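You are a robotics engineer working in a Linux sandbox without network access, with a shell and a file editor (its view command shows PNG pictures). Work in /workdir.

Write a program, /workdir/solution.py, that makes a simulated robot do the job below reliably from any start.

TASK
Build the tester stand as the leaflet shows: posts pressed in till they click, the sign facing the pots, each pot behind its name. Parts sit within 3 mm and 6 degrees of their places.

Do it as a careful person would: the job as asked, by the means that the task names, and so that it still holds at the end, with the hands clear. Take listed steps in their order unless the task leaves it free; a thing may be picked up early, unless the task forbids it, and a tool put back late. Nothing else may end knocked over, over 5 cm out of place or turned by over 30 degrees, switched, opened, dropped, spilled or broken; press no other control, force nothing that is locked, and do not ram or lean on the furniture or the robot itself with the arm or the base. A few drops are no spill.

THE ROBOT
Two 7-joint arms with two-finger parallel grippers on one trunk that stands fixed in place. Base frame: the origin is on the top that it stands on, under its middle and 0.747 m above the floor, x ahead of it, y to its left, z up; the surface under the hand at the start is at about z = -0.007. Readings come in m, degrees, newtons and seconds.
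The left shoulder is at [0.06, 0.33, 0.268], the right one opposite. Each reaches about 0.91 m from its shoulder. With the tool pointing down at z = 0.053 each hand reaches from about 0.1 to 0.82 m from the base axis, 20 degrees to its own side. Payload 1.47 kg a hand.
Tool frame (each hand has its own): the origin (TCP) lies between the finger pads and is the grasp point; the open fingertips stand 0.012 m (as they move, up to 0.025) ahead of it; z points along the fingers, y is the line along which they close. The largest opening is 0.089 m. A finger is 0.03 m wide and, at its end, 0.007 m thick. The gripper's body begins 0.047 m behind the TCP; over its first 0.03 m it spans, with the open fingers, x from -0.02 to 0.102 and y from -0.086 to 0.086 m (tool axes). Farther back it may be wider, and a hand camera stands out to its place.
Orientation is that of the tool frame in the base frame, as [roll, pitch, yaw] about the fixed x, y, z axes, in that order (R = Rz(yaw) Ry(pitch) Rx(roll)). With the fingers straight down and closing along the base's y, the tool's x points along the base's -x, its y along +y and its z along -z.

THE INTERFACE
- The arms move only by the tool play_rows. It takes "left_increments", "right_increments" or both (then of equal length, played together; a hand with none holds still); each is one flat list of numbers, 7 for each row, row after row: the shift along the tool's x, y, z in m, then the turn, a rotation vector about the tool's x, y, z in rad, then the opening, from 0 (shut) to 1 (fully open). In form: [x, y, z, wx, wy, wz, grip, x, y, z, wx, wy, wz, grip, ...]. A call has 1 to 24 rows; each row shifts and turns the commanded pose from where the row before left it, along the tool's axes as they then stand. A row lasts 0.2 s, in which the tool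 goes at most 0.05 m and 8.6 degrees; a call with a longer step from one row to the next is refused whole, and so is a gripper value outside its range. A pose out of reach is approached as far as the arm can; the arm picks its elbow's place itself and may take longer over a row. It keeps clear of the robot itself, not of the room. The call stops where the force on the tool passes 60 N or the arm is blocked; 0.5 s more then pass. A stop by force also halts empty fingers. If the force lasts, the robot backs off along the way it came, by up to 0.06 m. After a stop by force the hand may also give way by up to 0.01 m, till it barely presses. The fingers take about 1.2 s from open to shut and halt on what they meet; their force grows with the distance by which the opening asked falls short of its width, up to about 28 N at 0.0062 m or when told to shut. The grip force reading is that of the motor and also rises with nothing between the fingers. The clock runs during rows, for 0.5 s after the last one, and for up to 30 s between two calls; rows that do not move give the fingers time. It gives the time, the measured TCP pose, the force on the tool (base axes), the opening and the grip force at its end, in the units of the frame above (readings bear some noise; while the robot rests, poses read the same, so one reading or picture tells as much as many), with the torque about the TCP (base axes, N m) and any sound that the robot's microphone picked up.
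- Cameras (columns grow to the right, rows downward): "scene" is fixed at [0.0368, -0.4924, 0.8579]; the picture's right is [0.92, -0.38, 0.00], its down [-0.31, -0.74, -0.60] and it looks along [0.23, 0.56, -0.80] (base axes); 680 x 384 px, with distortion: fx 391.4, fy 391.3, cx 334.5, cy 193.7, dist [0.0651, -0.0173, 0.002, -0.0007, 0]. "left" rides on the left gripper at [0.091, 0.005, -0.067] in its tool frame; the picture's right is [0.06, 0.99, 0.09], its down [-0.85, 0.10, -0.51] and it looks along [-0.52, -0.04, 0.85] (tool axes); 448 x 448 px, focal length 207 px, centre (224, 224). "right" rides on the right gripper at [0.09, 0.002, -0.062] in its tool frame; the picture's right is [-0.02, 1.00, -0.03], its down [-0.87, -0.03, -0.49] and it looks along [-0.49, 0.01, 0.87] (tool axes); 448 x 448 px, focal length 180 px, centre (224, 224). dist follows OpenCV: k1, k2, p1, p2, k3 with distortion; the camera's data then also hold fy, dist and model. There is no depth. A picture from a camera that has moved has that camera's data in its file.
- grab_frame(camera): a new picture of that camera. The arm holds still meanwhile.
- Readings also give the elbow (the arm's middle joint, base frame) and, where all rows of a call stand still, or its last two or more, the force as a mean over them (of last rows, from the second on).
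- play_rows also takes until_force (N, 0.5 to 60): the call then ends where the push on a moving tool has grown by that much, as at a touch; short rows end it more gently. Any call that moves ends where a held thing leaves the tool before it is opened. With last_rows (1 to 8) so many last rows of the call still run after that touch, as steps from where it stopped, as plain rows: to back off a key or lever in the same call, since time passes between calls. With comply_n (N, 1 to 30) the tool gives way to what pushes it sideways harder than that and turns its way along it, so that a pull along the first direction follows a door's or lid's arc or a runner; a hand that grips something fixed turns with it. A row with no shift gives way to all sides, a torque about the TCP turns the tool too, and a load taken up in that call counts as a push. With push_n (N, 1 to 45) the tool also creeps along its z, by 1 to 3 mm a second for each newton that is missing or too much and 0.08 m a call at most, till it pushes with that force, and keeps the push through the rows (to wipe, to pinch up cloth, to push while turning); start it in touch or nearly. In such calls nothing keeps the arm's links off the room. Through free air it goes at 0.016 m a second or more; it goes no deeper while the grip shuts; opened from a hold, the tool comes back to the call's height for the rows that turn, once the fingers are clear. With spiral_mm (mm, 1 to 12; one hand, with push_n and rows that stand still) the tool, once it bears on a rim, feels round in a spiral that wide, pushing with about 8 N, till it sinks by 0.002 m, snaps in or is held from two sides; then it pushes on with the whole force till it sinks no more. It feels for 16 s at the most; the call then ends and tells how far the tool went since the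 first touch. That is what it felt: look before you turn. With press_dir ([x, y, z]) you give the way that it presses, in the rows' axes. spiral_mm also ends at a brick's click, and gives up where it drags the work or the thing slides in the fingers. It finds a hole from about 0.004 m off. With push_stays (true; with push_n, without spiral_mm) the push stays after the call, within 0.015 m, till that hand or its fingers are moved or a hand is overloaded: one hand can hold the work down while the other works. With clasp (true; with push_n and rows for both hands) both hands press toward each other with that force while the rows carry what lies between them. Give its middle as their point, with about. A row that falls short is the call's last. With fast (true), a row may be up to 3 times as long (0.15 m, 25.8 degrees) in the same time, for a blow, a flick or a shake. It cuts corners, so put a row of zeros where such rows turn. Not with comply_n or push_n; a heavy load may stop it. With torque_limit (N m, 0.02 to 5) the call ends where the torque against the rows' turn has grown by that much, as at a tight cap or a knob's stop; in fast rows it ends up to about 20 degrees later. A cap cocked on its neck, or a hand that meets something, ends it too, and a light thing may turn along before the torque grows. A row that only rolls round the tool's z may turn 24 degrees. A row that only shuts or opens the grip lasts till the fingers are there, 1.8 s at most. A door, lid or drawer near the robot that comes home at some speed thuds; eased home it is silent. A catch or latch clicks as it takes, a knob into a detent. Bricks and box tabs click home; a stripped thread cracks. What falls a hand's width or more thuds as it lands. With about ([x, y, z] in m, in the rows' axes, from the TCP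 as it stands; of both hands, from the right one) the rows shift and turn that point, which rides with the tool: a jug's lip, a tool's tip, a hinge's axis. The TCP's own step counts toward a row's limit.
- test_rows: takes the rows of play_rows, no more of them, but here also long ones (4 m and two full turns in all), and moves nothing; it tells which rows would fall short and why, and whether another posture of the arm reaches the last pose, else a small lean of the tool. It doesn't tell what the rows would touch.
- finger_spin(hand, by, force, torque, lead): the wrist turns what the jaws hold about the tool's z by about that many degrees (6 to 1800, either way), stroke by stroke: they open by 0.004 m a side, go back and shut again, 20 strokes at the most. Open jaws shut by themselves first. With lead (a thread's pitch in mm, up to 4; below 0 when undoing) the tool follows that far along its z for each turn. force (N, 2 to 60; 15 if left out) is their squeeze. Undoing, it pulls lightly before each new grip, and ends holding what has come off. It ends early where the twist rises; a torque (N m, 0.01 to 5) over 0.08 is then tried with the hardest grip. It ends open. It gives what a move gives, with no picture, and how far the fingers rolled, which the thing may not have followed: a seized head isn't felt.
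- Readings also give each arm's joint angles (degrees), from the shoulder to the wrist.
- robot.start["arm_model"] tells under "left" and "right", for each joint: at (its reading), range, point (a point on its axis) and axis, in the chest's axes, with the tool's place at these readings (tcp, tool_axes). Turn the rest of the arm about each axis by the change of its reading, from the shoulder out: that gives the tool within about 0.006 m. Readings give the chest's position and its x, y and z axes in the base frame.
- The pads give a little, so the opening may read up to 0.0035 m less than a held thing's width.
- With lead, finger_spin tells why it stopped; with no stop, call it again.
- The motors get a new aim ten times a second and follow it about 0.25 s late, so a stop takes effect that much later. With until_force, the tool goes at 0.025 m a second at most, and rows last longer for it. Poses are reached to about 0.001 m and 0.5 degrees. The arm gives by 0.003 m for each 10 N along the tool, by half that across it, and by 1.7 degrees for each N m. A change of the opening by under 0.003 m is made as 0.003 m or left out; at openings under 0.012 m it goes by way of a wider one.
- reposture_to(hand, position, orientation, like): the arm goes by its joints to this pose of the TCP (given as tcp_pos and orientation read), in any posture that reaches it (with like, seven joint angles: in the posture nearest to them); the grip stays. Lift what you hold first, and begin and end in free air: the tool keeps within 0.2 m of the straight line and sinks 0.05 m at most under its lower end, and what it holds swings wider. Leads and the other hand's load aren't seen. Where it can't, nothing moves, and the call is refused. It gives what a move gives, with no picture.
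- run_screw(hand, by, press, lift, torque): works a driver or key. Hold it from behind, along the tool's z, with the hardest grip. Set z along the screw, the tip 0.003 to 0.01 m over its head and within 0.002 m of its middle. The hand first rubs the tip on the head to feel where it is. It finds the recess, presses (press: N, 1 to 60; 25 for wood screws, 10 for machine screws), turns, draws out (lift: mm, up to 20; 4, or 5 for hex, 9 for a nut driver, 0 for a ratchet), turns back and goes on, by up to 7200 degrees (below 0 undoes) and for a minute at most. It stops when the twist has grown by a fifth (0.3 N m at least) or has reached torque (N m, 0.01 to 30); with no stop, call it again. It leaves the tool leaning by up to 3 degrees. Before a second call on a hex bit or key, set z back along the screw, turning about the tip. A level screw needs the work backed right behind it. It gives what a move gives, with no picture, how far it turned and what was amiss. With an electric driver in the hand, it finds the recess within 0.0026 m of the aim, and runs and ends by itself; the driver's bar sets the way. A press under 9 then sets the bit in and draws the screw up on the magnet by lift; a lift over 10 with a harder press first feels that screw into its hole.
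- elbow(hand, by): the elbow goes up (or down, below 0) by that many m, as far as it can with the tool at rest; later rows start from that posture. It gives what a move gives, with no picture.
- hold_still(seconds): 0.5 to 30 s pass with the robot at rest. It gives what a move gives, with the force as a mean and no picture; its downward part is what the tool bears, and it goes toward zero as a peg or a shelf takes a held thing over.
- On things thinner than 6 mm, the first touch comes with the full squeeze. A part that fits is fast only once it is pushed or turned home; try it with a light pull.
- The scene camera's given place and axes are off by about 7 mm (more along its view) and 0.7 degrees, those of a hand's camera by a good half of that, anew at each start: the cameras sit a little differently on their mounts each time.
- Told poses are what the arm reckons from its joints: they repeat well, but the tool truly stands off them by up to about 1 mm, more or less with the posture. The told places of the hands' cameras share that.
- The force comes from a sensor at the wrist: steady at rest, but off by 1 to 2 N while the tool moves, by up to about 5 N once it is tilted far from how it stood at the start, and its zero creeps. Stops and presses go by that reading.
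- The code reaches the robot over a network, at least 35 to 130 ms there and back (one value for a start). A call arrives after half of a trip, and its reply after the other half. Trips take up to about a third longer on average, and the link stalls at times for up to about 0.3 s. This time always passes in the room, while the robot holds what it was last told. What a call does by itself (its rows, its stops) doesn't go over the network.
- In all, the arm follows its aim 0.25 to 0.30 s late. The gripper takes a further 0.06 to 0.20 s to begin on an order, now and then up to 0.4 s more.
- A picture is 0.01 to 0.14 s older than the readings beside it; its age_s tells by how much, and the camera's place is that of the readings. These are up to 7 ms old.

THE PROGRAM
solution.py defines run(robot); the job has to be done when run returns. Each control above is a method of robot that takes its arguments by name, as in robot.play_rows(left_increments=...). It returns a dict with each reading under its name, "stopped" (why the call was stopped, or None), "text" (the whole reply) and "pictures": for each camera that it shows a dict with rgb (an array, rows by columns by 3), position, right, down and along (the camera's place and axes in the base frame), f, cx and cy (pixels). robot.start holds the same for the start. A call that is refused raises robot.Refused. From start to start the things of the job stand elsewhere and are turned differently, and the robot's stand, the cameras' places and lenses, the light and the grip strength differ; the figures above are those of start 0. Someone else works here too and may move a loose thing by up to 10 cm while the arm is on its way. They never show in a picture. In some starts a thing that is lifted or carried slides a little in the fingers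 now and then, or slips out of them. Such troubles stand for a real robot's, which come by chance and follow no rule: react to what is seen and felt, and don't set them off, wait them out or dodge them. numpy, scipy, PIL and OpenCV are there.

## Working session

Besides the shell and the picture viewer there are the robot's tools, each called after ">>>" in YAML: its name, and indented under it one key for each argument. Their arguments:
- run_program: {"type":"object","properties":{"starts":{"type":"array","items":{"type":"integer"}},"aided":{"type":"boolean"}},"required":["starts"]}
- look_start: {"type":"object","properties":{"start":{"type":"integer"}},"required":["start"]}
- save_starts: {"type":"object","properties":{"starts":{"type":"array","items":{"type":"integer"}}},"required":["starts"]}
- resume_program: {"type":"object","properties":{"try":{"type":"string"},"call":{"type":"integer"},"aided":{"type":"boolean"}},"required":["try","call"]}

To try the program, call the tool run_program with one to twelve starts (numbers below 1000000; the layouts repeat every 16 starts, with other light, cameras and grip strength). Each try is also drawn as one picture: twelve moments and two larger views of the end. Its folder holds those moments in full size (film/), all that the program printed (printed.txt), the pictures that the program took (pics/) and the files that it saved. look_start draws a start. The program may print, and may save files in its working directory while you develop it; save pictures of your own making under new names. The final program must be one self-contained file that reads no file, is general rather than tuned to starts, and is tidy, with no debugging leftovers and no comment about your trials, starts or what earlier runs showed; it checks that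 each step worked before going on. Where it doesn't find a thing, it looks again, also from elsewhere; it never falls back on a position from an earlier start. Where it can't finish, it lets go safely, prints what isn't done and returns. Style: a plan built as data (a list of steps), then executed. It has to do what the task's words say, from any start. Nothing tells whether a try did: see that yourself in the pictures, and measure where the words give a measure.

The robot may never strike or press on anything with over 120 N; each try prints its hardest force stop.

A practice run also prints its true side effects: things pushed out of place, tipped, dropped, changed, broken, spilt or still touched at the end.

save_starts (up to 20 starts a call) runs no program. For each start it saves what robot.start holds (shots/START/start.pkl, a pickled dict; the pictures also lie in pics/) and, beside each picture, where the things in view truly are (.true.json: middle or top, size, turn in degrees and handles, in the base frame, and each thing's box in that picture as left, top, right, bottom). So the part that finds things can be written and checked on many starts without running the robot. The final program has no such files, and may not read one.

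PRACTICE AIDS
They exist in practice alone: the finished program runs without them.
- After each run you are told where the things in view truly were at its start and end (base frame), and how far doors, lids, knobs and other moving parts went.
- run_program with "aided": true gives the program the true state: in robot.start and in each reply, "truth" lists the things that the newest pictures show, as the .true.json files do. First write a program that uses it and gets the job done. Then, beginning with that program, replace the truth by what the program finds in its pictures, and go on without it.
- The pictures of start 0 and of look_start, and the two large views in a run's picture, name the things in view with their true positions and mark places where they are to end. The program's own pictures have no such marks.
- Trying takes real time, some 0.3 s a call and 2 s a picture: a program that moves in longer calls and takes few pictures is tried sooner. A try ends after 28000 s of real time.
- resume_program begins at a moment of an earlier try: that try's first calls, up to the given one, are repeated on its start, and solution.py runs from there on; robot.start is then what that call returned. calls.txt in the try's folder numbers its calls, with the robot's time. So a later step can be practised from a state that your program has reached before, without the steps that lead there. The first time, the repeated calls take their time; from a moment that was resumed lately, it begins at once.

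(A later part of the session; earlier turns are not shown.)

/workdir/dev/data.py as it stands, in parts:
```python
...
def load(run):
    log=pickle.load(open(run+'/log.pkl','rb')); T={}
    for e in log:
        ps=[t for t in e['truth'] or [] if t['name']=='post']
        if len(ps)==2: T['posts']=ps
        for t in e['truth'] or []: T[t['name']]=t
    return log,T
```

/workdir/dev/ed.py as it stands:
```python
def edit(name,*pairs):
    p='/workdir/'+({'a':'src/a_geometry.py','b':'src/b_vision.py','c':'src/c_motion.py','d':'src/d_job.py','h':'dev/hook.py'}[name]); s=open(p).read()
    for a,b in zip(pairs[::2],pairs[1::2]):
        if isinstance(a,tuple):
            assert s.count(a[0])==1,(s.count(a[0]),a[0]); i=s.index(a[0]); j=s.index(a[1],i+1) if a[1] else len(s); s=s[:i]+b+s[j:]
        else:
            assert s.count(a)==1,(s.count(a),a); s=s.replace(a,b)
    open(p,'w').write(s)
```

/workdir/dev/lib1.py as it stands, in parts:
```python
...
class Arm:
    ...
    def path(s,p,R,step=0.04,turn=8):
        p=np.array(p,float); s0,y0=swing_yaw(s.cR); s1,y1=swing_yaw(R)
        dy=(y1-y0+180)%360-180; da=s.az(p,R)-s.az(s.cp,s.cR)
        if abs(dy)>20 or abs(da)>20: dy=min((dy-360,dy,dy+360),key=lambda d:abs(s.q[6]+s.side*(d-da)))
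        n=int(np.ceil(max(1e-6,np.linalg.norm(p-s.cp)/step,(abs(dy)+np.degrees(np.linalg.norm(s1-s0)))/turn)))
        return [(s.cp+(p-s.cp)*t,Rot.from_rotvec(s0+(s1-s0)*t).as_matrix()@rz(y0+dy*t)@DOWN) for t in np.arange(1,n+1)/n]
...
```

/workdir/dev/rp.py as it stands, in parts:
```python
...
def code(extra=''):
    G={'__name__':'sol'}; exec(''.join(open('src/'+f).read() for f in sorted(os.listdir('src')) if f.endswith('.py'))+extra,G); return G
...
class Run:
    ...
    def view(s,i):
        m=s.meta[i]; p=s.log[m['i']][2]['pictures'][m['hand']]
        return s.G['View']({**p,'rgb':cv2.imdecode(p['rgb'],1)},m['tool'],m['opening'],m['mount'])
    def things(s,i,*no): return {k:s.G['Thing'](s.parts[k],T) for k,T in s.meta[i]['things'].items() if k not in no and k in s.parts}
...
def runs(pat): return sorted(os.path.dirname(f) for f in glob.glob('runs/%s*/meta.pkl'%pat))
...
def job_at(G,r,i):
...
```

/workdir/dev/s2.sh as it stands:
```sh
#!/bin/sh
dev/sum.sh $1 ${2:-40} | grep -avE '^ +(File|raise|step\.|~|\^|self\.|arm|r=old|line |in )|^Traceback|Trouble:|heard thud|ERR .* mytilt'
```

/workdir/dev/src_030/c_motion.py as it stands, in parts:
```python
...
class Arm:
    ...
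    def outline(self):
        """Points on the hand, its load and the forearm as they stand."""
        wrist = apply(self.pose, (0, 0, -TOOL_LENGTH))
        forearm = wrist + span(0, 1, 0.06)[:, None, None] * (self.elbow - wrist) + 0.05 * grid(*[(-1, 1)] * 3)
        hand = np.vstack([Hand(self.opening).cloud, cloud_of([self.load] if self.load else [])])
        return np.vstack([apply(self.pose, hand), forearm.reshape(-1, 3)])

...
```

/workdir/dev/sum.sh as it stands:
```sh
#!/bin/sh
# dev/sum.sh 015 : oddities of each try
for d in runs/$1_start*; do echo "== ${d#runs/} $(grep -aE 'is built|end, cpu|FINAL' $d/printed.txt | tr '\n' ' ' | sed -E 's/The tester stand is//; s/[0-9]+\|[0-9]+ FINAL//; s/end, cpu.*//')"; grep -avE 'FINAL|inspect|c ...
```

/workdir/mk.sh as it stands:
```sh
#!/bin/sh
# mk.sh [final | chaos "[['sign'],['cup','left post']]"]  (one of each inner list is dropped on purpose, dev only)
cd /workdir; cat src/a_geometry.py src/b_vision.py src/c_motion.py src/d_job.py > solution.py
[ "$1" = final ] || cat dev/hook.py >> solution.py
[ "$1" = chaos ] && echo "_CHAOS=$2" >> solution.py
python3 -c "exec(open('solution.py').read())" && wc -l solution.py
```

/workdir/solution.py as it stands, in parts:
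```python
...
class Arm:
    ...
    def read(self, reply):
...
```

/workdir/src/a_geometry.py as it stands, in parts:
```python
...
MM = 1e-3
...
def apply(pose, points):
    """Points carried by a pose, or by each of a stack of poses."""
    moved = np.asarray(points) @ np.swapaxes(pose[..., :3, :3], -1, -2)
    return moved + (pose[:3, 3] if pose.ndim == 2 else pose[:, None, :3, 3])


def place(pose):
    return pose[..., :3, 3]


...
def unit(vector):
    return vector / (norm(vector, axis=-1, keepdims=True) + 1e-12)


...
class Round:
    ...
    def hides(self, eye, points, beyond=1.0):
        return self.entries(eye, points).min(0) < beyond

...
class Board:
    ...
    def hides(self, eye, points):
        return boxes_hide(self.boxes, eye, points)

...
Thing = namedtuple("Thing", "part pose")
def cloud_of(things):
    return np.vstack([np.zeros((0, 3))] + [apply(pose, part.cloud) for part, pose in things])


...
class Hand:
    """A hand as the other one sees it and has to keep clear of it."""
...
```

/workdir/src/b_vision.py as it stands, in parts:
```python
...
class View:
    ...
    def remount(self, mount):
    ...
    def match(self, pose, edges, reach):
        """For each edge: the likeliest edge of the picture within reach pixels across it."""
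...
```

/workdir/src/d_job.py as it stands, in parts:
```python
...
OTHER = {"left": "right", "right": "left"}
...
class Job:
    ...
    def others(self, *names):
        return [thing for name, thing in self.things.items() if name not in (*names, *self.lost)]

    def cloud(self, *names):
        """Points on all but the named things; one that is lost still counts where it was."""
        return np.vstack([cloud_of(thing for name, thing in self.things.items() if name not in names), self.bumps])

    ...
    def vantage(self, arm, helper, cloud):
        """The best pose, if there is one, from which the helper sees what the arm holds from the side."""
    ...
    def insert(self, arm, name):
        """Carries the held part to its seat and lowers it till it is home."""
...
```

View /workdir/v/a.png

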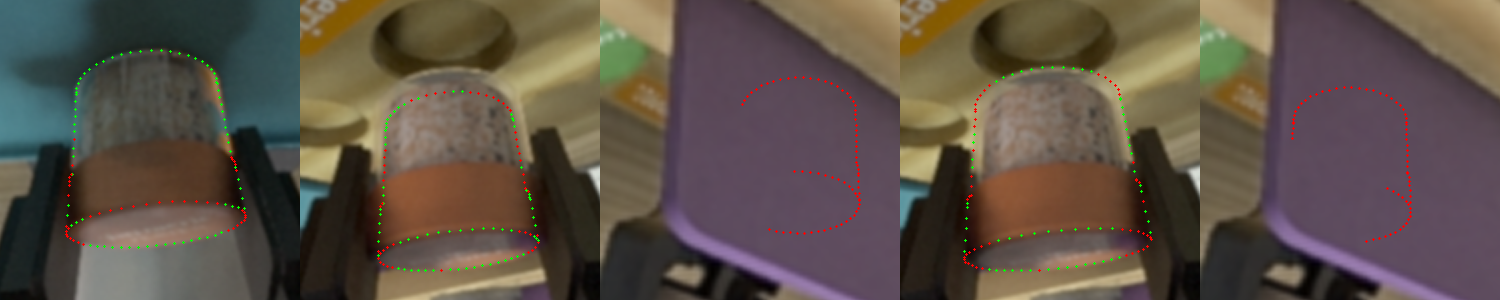

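```bash
cd /workdir && export OPENBLAS_NUM_THREADS=1 && python3 - <<'E'
import sys; sys.path.insert(0,'dev')
from ed import edit
edit('a','''

FULL_OPENING = ''','''

def hidden(things, eye, points):
    """Which of the points lie behind any of the things."""
    behind = [part.hides(apply(inv(pose), eye), apply(inv(pose), points)) for part, pose in things]
    return np.any([np.zeros(len(points), bool), *behind], axis=0)


FULL_OPENING = ''')
edit('b',('''        for part, pose in (*others, *self.screens):''','''    def match('''),
'''        return seen & ~hidden([*others, *self.screens], self.eye, points + 4 * MM * unit(self.eye - points))

''')
edit('d','''        hand, points, rated = Hand(arm.opening), cloud_of([arm.load])[::5], []
        target = apply(arm.pose, place(arm.load.pose))
''','''        hand, points = Thing(Hand(arm.opening), arm.pose), apply(arm.pose, cloud_of([arm.load])[::5])
        target, rated = apply(arm.pose, place(arm.load.pose)), []
''',
'''            eye = apply(inv(arm.pose) @ pose, helper.eye)
            merit = 6 * abs(unit(eye)[1]) - 3 * hand.hides(eye, points).mean() - 8 * reach
''','''            eye = apply(pose, helper.eye)
            merit = 6 * abs(unit(apply(inv(arm.pose), eye))[1]) - 8 * reach
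            merit -= 3 * hidden([hand], eye, points).mean() + 8 * hidden(self.others(), eye, points).mean()
''',
'''        view.remount(inv(view.told) @ known @ inv(seen) @ view.camera)
''','''        view.remount(inv(view.told) @ known @ inv(seen) @ view.camera)
        view.screens += self.others()
''')
E
cat > dev/y18.py <<'E'
import sys,time; sys.path.insert(0,'dev')
from rp import *
G=code(); globals().update({k:v for k,v in G.items() if k not in('run','__name__')})
for d in runs('029')[int(sys.argv[1])::2][:4]:
    r=Run(G,d); M=r.meta; out=[]
    for n in ('cup','lemongrass pot','turmeric pot','vanilla pot'):
        i=max(i for i,m in enumerate(M) if m['load'] is not None and m['name']==n); j=job_at(G,r,i); j.things.pop(n,None)
        a=j.arms[M[i]['hand']]; h=j.arms[OTHER[a.name]]; cloud=np.vstack([j.cloud(),a.outline()]); oth=j.others(); s=[]
        for o in ([],oth):
            j.others=lambda *k:o; p=j.vantage(a,h,cloud)
            if p is None: s.append('none'); continue
            eye=apply(p,h.eye); s.append('%.1f/%.2f'%(hidden(oth,eye,apply(a.pose,cloud_of([a.load]))).mean(),abs(unit(apply(inv(a.pose),eye))[1])))
        out.append('>'.join(s))
    print(d[-3:],' | '.join(out),flush=True)
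E
(python3 dev/y18.py 0 & python3 dev/y18.py 1; wait)
```

```text
121 0.0/0.86>0.0/0.86 | 0.0/0.71>0.0/0.71 | 0.0/0.85>0.0/0.85 | 0.0/0.82>0.0/0.82
120 0.0/0.73>0.0/0.73 | 0.0/0.87>0.0/0.87 | 0.0/0.84>0.0/0.84 | 0.0/0.85>0.0/0.85
123 0.0/0.83>0.0/0.83 | 0.0/0.85>0.0/0.85 | 1.0/0.86>0.0/0.86 | 0.4/0.86>0.0/0.87
122 0.0/0.85>0.0/0.85 | 1.0/0.85>0.0/0.62 | 0.0/0.74>0.0/0.74 | 0.1/0.77>0.0/0.80
125 0.1/0.71>0.1/0.71 | 0.0/0.82>0.0/0.82 | 0.0/0.84>0.0/0.84 | 0.0/0.79>0.0/0.79
124 0.1/0.73>0.0/0.78 | 0.0/0.85>0.0/0.85 | 0.0/0.83>0.0/0.83 | 0.1/0.83>0.0/0.87
127 0.1/0.83>0.1/0.83 | 0.0/0.85>0.0/0.85 | 0.0/0.85>0.0/0.85 | 0.0/0.85>0.0/0.85
126 0.0/0.79>0.0/0.79 | 0.0/0.87>0.0/0.87 | 0.2/0.84>0.0/0.86 | 0.8/0.87>0.0/0.86
```

```bash
cd /workdir && export OPENBLAS_NUM_THREADS=1; ./mk.sh chaos "[['sign','sign','sign','shelf'],['left post','lemongrass pot','turmeric pot']]"
```

```text
2151 solution.py
```

>>> run_program:
  starts: [148,149,150,151,152,153]
  aided: true

```text
start 148: the program ran to its end; ended at 708 s after 473 calls; force stops 0; side effects: none; picture: runs/032_start148/film.png
truly, at the start (base frame, m): top shelf middle [0.184, 0.501, 0.013], turned -163.0 degrees; sign middle [0.336, 0.459, 0.041], turned 90.0 degrees; spatula cup middle [0.31, -0.2, 0.021], turned 38.0 degrees; lemongrass tester middle [0.226, -0.128, 0.018], turned -162.0 degrees; turmeric tester middle [0.223, -0.069, 0.018], turned -102.0 degrees; vanilla tester middle [0.208, -0.22, 0.018], turned 159.0 degrees; post middle [0.33, -0.066, 0.041], turned -93.0 degrees; post middle [0.326, -0.135, 0.041], turned -93.0 degrees; tester stand leaflet middle [0.523, 0.158, 0.12], turned -89.0 degrees; tester pot tray middle [0.262, -0.132, 0.003], turned -93.0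 degrees; tester stand base middle [0.242, 0.142, 0.001], turned -91.0 degrees; card pack middle [0.588, -0.146, 0.009], turned -63.0 degrees; tester board tray middle [0.272, 0.46, 0.002], turned -90.0 degrees; ribbon reel middle [0.56, -0.277, 0.006], turned -120.0 degrees
truly, at the end (base frame, m): top shelf middle [0.283, 0.146, 0.071], turned -87.0 degrees; sign middle [0.21, 0.276, 0.013], turned -97.0 degrees; spatula cup middle [0.31, -0.2, 0.021], turned 38.0 degrees; lemongrass tester middle [0.226, -0.128, 0.018], turned -162.0 degrees; turmeric tester middle [0.223, -0.069, 0.018], turned -103.0 degrees; vanilla tester middle [0.208, -0.22, 0.018], turned 159.0 degrees; post middle [0.287, 0.044, 0.038], turned -77.0 degrees; post middle [0.277, 0.247, 0.038], turned 44.0 degrees; tester board tray middle [0.272, 0.46, 0.002], turned -90.0 degrees
                                                                                                                                                                                                                                                                                                                                                                                                                                                                                                                                                                                                                                                                                                                                                                                                                                                                                                                                                                                                                                                                                                                                                                                                                                                                                                                                                                                                                                                                                                                                                                                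                                                                                                                                                                                                                                                                                                                                                                                                                                                                                                                                                                                                                                                                                                                                                                                                                                                                                                                                                                                                                  .

start 149: the program ran to its end; ended at 775 s after 527 calls; force stops 0; side effects: none; picture: runs/032_start149/film.png
truly, at the start (base frame, m): top shelf middle [0.199, 0.371, 0.018], turned -93.0 degrees; sign middle [0.305, 0.366, 0.04], turned 87.0 degrees; spatula cup middle [0.158, -0.23, 0.023], turned 149.0 degrees; lemongrass tester middle [0.17, -0.109, 0.02], turned 128.0 degrees; turmeric tester middle [0.183, -0.178, 0.02], turned -149.0 degrees; vanilla tester middle [0.275, -0.237, 0.02], turned -175.0 degrees; post middle [0.281, -0.129, 0.036], turned -157.0 degrees; post middle [0.274, -0.167, 0.04], turned -21.0 degrees; tester stand leaflet middle [0.49, 0.09, 0.124], turned -86.0 degrees; card pack middle [0.547, -0.204, 0.012], turned -130.0 degrees; ribbon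 reel middle [0.512, -0.343, 0.01], turned -92.0 degrees; tester pot tray middle [0.216, -0.165, 0.006], turned -92.0 degrees; tester stand base middle [0.213, 0.083, 0.005], turned -93.0 degrees; twine spool middle [0.554, -0.447, 0.042], turned -112.0 degrees; tester board tray middle [0.247, 0.369, 0.005], turned -93.0 degrees
truly, at the end (base frame, m): top shelf middle [0.257, 0.081, 0.067], turned -93.0 degrees; sign middle [0.259, 0.109, 0.099], turned -93.0 degrees; spatula cup middle [0.254, 0.031, 0.074], turned 35.0 degrees; lemongrass tester middle [0.192, 0.157, 0.021], turned -141.0 degrees; turmeric tester middle [0.188, 0.085, 0.021], turned 30.0 degrees; vanilla tester middle [0.185, 0.013, 0.021], turned 2.0 degrees; post middle [0.253, -0.01, 0.038], turned -140.0 degrees; post middle [0.262, 0.172, 0.038], turned -24.0 degrees
                                                                                                                                                                                                                                                                                                                                                                                                                                                                                                                                                                                                                                                                                                                                                                                                                                                                                                                                                                                                                                                                                                                                                                                                                                                                                                                                                                                                                                                                                                                                                                                              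                                                                                                                                                                                                                                                                                                                                                                                                                                                                                                                                                                                                                                                                                                                                                                                                                                                                                                                                                                                                    .

start 150: the program ran to its end; ended at 787 s after 571 calls; force stops 0; side effects: none; picture: runs/032_start150/film.png
truly, at the start (base frame, m): top shelf middle [0.226, 0.347, 0.015], turned -91.0 degrees; sign middle [0.329, 0.344, 0.037], turned 89.0 degrees; spatula cup middle [0.228, -0.279, 0.019], turned 27.0 degrees; lemongrass tester middle [0.234, -0.159, 0.017], turned -157.0 degrees; turmeric tester middle [0.335, -0.279, 0.017], turned -73.0 degrees; vanilla tester middle [0.244, -0.219, 0.017], turned -23.0 degrees; post middle [0.328, -0.156, 0.037], turned -180.0 degrees; post middle [0.327, -0.217, 0.037], turned -90.0 degrees; tester stand leaflet middle [0.509, 0.046, 0.118], turned -97.0 degrees; tester stand base middle [0.247, 0.059, 0.002], turned -91.0 degrees; ribbon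 reel middle [0.533, -0.345, 0.008], turned -129.0 degrees; tester pot tray middle [0.271, -0.217, 0.003], turned -90.0 degrees; card pack middle [0.6, -0.248, 0.009], turned -121.0 degrees; twine spool middle [0.65, -0.441, 0.037], turned -63.0 degrees; tester board tray middle [0.273, 0.346, 0.003], turned -91.0 degrees; mailer bundle middle [0.6, 0.423, 0.016], turned -90.0 degrees
truly, at the end (base frame, m): top shelf middle [0.29, 0.058, 0.063], turned -91.0 degrees; sign middle [0.29, 0.086, 0.094], turned -91.0 degrees; spatula cup middle [0.289, 0.009, 0.069], turned -73.0 degrees; lemongrass tester middle [0.223, 0.13, 0.018], turned -85.0 degrees; turmeric tester middle [0.222, 0.059, 0.018], turned 110.0 degrees; vanilla tester middle [0.221, -0.011, 0.018], turned 119.0 degrees; post middle [0.288, -0.03, 0.034], turned -173.0 degrees; post middle [0.291, 0.147, 0.034], turned -69.0 degrees
                                                                                                                                                                                                                                                                                                                                                                                                                                                                                                                                                                                                                                                                                                                                                                                                                                                                                                                                                                                                                                                                                                                                                                                                                                                                                                                                                                                                                                                                                                                                     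                                                                                                                                                                                                                                                                                                                                                                                                                                                                                                                                                                                                                                                                                                                                                                                                                                                                                                                                                                                                                                                             .

start 151: the program ran to its end; ended at 747 s after 538 calls; force stops 0; side effects: none; picture: runs/032_start151/film.png
truly, at the start (base frame, m): top shelf middle [0.241, 0.44, 0.014], turned -150.0 degrees; sign middle [0.39, 0.368, 0.035], turned 84.0 degrees; spatula cup middle [0.268, -0.113, 0.019], turned 22.0 degrees; lemongrass tester middle [0.257, -0.171, 0.017], turned -97.0 degrees; turmeric tester middle [0.252, -0.255, 0.017], turned -150.0 degrees; vanilla tester middle [0.333, -0.238, 0.017], turned -121.0 degrees; post middle [0.334, -0.107, 0.032], turned -120.0 degrees; post middle [0.381, -0.17, 0.01], turned -177.0 degrees; tester stand leaflet middle [0.552, 0.045, 0.124], turned -91.0 degrees; tester stand base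 middle [0.273, 0.086, 0.002], turned -94.0 degrees; tester pot tray middle [0.296, -0.18, 0.003], turned -94.0 degrees; tester board tray middle [0.319, 0.38, 0.002], turned -96.0 degrees; card pack middle [0.619, -0.249, 0.01], turned -109.0 degrees; ribbon reel middle [0.56, -0.343, 0.008], turned -123.0 degrees; twine spool middle [0.582, -0.445, 0.039], turned -68.0 degrees; mailer bundle middle [0.632, 0.439, 0.015], turned -78.0 degrees
truly, at the end (base frame, m): top shelf middle [0.317, 0.083, 0.064], turned -94.0 degrees; sign middle [0.319, 0.112, 0.095], turned -94.0 degrees; spatula cup middle [0.314, 0.033, 0.07], turned 167.0 degrees; lemongrass tester middle [0.254, 0.159, 0.018], turned 42.0 degrees; turmeric tester middle [0.247, 0.089, 0.018], turned -147.0 degrees; vanilla tester middle [0.243, 0.016, 0.018], turned 28.0 degrees; post middle [0.323, 0.174, 0.034], turned -94.0 degrees; post middle [0.31, -0.008, 0.034], turned 120.0 degrees
                                                                                                                                                                                                                                                                                                                                                                                                                                                                                                                                                                                                                                                                                                                                                                                                                                                                                                                                                                                                                                                                                                                                                                                                                                                                                                                                                                                                                                                                          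                                                                                                                                                                                                                                                                                                                                                                                                                                                                                                                                                                                                                                                                                                                                                                                                                                                                                                                                                                                                                                                                                                                        .

start 152: the program ran to its end; ended at 837 s after 586 calls; force stops 0; side effects: none; picture: runs/032_start152/film.png
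truly, at the start (base frame, m): top shelf middle [0.223, 0.44, 0.014], turned 155.0 degrees; sign middle [0.383, 0.392, 0.043], turned 85.0 degrees; spatula cup middle [0.221, -0.097, 0.025], turned 116.0 degrees; lemongrass tester middle [0.23, -0.248, 0.022], turned 25.0 degrees; turmeric tester middle [0.235, -0.171, 0.022], turned 123.0 degrees; vanilla tester middle [0.333, -0.227, 0.022], turned 76.0 degrees; post middle [0.351, -0.107, 0.043], turned 27.0 degrees; post middle [0.347, -0.172, 0.043], turned -93.0 degrees; tester stand leaflet middle [0.54, 0.083, 0.141], turned -94.0 degrees; tester board tray middle [0.323, 0.397, 0.006], turned -95.0 degrees; tester pot tray middle [0.287, -0.169, 0.008], turned -93.0 degrees; tester stand base middle [0.269, 0.101, 0.006], turned -93.0 degrees; mailer bundle middle [0.639, 0.47, 0.019], turned -93.0 degrees; card pack middle [0.618, -0.234, 0.013], turned -119.0 degrees; ribbon reel middle [0.567, -0.336, 0.01], turned -95.0 degrees
truly, at the end (base frame, m): top shelf middle [0.315, 0.098, 0.072], turned -93.0 degrees; sign middle [0.317, 0.128, 0.105], turned -93.0 degrees; spatula cup middle [0.313, 0.045, 0.078], turned -125.0 degrees; lemongrass tester middle [0.246, 0.178, 0.023], turned 178.0 degrees; turmeric tester middle [0.242, 0.103, 0.023], turned -102.0 degrees; vanilla tester middle [0.238, 0.027, 0.023], turned -135.0 degrees; post middle [0.32, 0.194, 0.04], turned -110.0 degrees; post middle [0.31, 0.003, 0.04], turned -75.0 degrees
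                                                                                                                                                                                                                                                                                                                                                                                                                                                                                                                                                                                                                                                                                                                                                                                                                                                                                                                                                                                                                                                                                                                                                                                                                                                                                                                                                                                                                                                                                                                                                                                                                                                                                                                                                                                                                                                                                                                                                                                                                                                                                                                                                                                                                                                                                                                                                                                                                                                                                                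                                                                                                  .

start 153: the program ran to its end; ended at 818 s after 549 calls; force stops 0; side effects: none; picture: runs/032_start153/film.png
truly, at the start (base frame, m): top shelf middle [0.216, 0.446, 0.016], turned -86.0 degrees; sign middle [0.317, 0.388, 0.038], turned 94.0 degrees; spatula cup middle [0.275, -0.242, 0.02], turned 105.0 degrees; lemongrass tester middle [0.355, -0.252, 0.018], turned 87.0 degrees; turmeric tester middle [0.267, -0.096, 0.018], turned -147.0 degrees; vanilla tester middle [0.247, -0.179, 0.018], turned -25.0 degrees; post middle [0.357, -0.139, 0.033], turned 112.0 degrees; post middle [0.363, -0.173, 0.038], turned -67.0 degrees; tester stand leaflet middle [0.528, 0.108, 0.134], turned -89.0 degrees; tester pot tray middle [0.305, -0.174, 0.004], turned -90.0 degrees; tester stand base middle [0.247, 0.076, 0.002], turned -86.0 degrees; card pack middle [0.632, -0.186, 0.011], turned -96.0 degrees; ribbon reel middle [0.592, -0.303, 0.007], turned -34.0 degrees; twine spool middle [0.604, -0.411, 0.035], turned -105.0 degrees; tester board tray middle [0.259, 0.384, 0.003], turned -86.0 degrees
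truly, at the end (base frame, m): top shelf middle [0.291, 0.078, 0.065], turned -86.0 degrees; sign middle [0.29, 0.106, 0.097], turned -86.0 degrees; spatula cup middle [0.295, 0.028, 0.072], turned -8.0 degrees; lemongrass tester middle [0.217, 0.146, 0.019], turned -100.0 degrees; turmeric tester middle [0.222, 0.074, 0.019], turned -122.0 degrees; vanilla tester middle [0.226, 0.001, 0.019], turned 125.0 degrees; post middle [0.297, -0.013, 0.035], turned 134.0 degrees; post middle [0.285, 0.17, 0.035], turned -101.0 degrees; tester board tray middle [0.259, 0.384, 0.003], turned -86.0 degrees
                                                                                                                                                                                                                                                                                                                                                                                                                                                                                                                                                                                                                                                                                                                                                                                                                                                                                                                                                                                                                                                                                                                                                                                                                                                                                                                                                                                                                                                                                                                                                                                                                                                                                                                                                                                                                                                                 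                                                                                                                                                                                                                                                                                                                                                                                                                                                                                                                                                                                                                                                                                                                                 .
```

```bash
cd /workdir && dev/s2.sh 032 16 | cut -c1-130
```

```text
== 032_start148  worst 350.5 ['sign [-102.0 -65.5 -92.6] yaw -97.0 tilt 91', 'cup [290.9 10.9 -56.3] yaw 38.0 tilt 0', 'lemongrass
94|136 CHAOS drop left post [244.4 148.0 163.5] yaw -120 tilt 0
the left post slipped out; looking again
the left post slipped out; looking again
151|231 REFUSED reposture_to 
154|233 REFUSED reposture_to 
the right arm fell short; looking from there
164|250  choose right [273.4 288.7 23.1] yaw -94 tilt 12 cost 2.3 open 91 STOPOVER Roller[286.4 82.3 21.8] yaw 0.0 tilt 0.0
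the fingers missed the left post; looking again
184|287   LOST base v51
190|298  choose right [282.0 294.0 14.3] yaw -90 tilt 0 cost 2.3 open 91 STOPOVER Roller[280.9 88.0 22.8] yaw 0.0 tilt 0.0
399|601 CHAOS drop sign [318.6 365.4 185.6] yaw -149 tilt 0
the sign slipped out; looking again
Broke off: no way was found to grip the sign.
line 2007, in perform
== 032_start149  built.  worst 1.2 ['shelf [-0.0 -0.0 -0.3] yaw -93.0 tilt 180'] 2 526|775 
195|272 CHAOS drop shelf [288.6 257.2 152.9] yaw -93 tilt 16
the shelf slipped out; looking again
408|574 CHAOS drop turmeric pot [149.5 -34.7 91.1] yaw -66 tilt 4
the turmeric pot slipped out; looking again
428|626 REFUSED reposture_to 
the right arm fell short; looking again
== 032_start150  built.  worst 1.0 [] 2 571|787 
89|129 CHAOS drop left post [261.2 -125.7 148.5] yaw -125 tilt 0
the left post slipped out; looking again
276|376 CHAOS drop sign [315.1 257.6 172.1] yaw -151 tilt 0
the sign slipped out; looking again
299|409  choose left [333.3 284.2 30.5] yaw -163 tilt 8 cost 0.3 open 89 STOPOVER FlatSign[310.5 277.2 13.7] yaw 16.9 tilt 0.0
479|666   LOST turmeric pot v109
== 032_start151  built.  worst 1.7 [] 2 538|747 
203|281 CHAOS drop shelf [316.9 83.7 137.7] yaw -94 tilt 8
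the shelf slipped out; looking again
425|578 CHAOS drop turmeric pot [230.2 -132.3 112.2] yaw -106 tilt 3
the turmeric pot slipped out; looking again
== 032_start152  built.  worst 1.3 ['shelf [0.7 -0.3 0.4] yaw -93.0 tilt 180'] 2 586|837 
91|121 CHAOS drop left post [340.7 -7.4 106.7] yaw -135 tilt 0
the left post slipped out; looking again
the left post slipped out
the left post can't be set down as it is held
the left post can't be set down as it is held
the left post can't be set down as it is held
the left post can't be set down as it is held
the left post can't be set down as it is held
the left post can't be set down as it is held
the left post can't be set down as it is held
the left post can't be set down as it is held
the left post can't be set down as it is held
the left post can't be set down as it is held
the left post can't be set down as it is held
the left post can't be set down as it is held
the fingers didn't get down beside the left post; looking again
== 032_start153  built.  worst 1.6 [] 2 549|818 
207|291 CHAOS drop shelf [288.6 117.7 138.9] yaw -86 tilt 8
the shelf slipped out; looking again
411|586 CHAOS drop turmeric pot [161.9 21.8 137.4] yaw -62 tilt 9
the turmeric pot slipped out; looking again
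430|616  choose right [129.9 45.4 30.1] yaw 172 tilt 0 cost 1.4 open 58 STOPOVER Pot[297.3 -119.7 20.2] yaw 0.0 tilt 90.0
```

```bash
cd /workdir; grep -a -A24 "CHAOS drop left" runs/032_start148/printed.txt | cut -c1-150; echo; grep -a -A40 "CHAOS drop left" runs/032_start152/printed.txt | cut -c1-150 | uniq -c | head -22
```

```text
94|136 CHAOS drop left post [244.4 148.0 163.5] yaw -120 tilt 0
95|137   heard thud
the left post slipped out; looking again
115|170 inspect left post v31 [296.7 114.9 23.2] yaw -20.6 tilt 90.0 q0.79 ERR [-0.3 0.9 0.2] tyaw 69.0 ttilt 90
115|170  choose right [277.4 122.2 40.9] yaw -21 tilt 25 cost 1.6 open 39 
122|186   lower 45.5 went 45.5 F [0.0 0.1 -0.1]
125|188  picked v34 open 23.5/23.5
129|196   stopped stopped (right hand): the held thing left the tool; the commanded pose is now the measured one
the left post slipped out; looking again
151|231 REFUSED reposture_to it found no way there; nothing moved
154|233 REFUSED reposture_to it found no way there; nothing moved
the right arm fell short; looking from there
164|250 inspect left post v46 [273.5 289.2 4.6] yaw -4.5 tilt 90.0 q0.54 ERR [-0.5 0.2 1.6] tyaw -95.0 ttilt 90
164|250  choose right [273.4 288.7 23.1] yaw -94 tilt 12 cost 2.3 open 91 STOPOVER Roller[286.4 82.3 21.8] yaw 0.0 tilt 0.0
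172|268   lower 45.2 went 42.9 F [0.2 -1.4 3.0]
the fingers missed the left post; looking again
184|287   LOST base v51
190|298 inspect left post v54 [282.0 294.0 4.2] yaw -0.4 tilt 90.0 q0.56 ERR [-1.0 -0.0 1.2] tyaw -91.0 ttilt 90
190|298  choose right [282.0 294.0 14.3] yaw -90 tilt 0 cost 2.3 open 91 STOPOVER Roller[280.9 88.0 22.8] yaw 0.0 tilt 0.0
197|315   lower 44.5 went 44.0 F [0.1 -0.2 -0.3]
200|316  picked v57 open 76.7/23.5
207|328   lower 48.0 went 32.0 F [0.4 -0.5 -0.5]
222|351 inspect left post v63 [280.1 88.5 23.0] yaw -90.8 tilt 90.0 q0.74 ERR [0.1 0.5 1.0] tyaw -1.0 ttilt 90
222|351  choose right [280.4 109.1 46.0] yaw -91 tilt 25 cost 0.9 open 39 
230|370   lower 45.0 went 45.5 F [0.2 -0.4 0.0]

      1 91|121 CHAOS drop left post [340.7 -7.4 106.7] yaw -135 tilt 0
      1 the left post slipped out; looking again
      1 the left post slipped out
     12 the left post can't be set down as it is held
      1 113|163   lower 107.8 went -0.2 F [0.2 -0.6 1.0]
      1 139|205 inspect left post v31 [259.0 -97.8 13.8] yaw -114.2 tilt 90.0 q0.69 ERR [-0.0 0.2 0.8] tyaw 156.0 ttilt 90
      1 139|205  choose left [272.7 -74.3 30.1] yaw 71 tilt 56 cost 7.3 open 38 
      1 148|226   lower 45.2 went 29.4 F [0.7 -0.4 -0.1]
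      1 the fingers didn't get down beside the left post; looking again
      1 158|240 inspect left post v35 [259.1 -97.9 14.0] yaw 65.8 tilt 90.0 q0.70 ERR [0.1 0.1 1.0] tyaw 156.0 ttilt 90
      1 158|240  choose left [278.2 -64.5 35.3] yaw 71 tilt 56 cost 6.3 open 38 
      1 167|264   lower 45.3 went 45.3 F [0.3 -0.6 -0.7]
      1 170|266  picked v38 open 21.1/22.2
      1 178|275   hold v40+0 [332.5 177.1 105.9] yaw 127 tilt 35 slid [-0.0 0.0 0.0] 0.0 ERR [0.6 -0.6 -0.6] tyaw -111.0 ttilt 180 mytilt 0.1
      1 181|280   lower 27.2 went 15.2 F [0.3 0.9 0.8]
      1 191|295 inspect left post v43 OFF [-0.1 -0.2 1.3] yaw -150.3 tilt 0.0 q0.94 ERR [0.0 0.1 -0.2] tyaw -110.0 ttilt 180
      1 196|304   lower 16.0 went 9.6 F [0.3 0.4 0.1]
      1 203|312   heard snap
      1 203|312   push went [-0.2 -0.1 -1.4] F [-1.4 2.1 22.0]
      1 220|336 inspect right post v46 [349.5 -173.3 42.9] yaw -0.0 tilt 0.0 q0.82 
      1 220|336  choose right [349.5 -173.3 61.3] yaw -141 tilt 0 cost 0.0 open 38 
      1 227|348   lower 52.0 went 51.8 F [0.0 -0.2 0.1]
```

```bash
cd /workdir && export OPENBLAS_NUM_THREADS=1 && ./mk.sh final && awk 'length>120{print FILENAME": "FNR}' solution.py; grep -n -iE 'truth|open\(|pickle|hook|chaos|debug|start [0-9]|trial' solution.py; python3 - <<'E'
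import ast,re,collections
s=open('solution.py').read(); t=ast.parse(s)
words=collections.Counter(re.findall(r'\w+',s))
names=[n.name for n in ast.walk(t) if isinstance(n,(ast.FunctionDef,ast.ClassDef))]+[x.id for n in ast.walk(t) if isinstance(n,ast.Assign) for a in n.targets for x in ast.walk(a) if isinstance(x,ast.Name)]
print('unused',[n for n in set(names) if words[n]<2])
for f in ast.walk(t):
    if isinstance(f,ast.FunctionDef):
        st={x.id for x in ast.walk(f) if isinstance(x,ast.Name) and isinstance(x.ctx,ast.Store)}; ld={x.id for x in ast.walk(f) if isinstance(x,ast.Name) and isinstance(x.ctx,ast.Load)}
        if st-ld-{'_'}: print(f.name,st-ld)
E
cp solution.py dev/final_033.py; cp -r src dev/src_033
```

```text
2047 solution.py
unused ['run']
```

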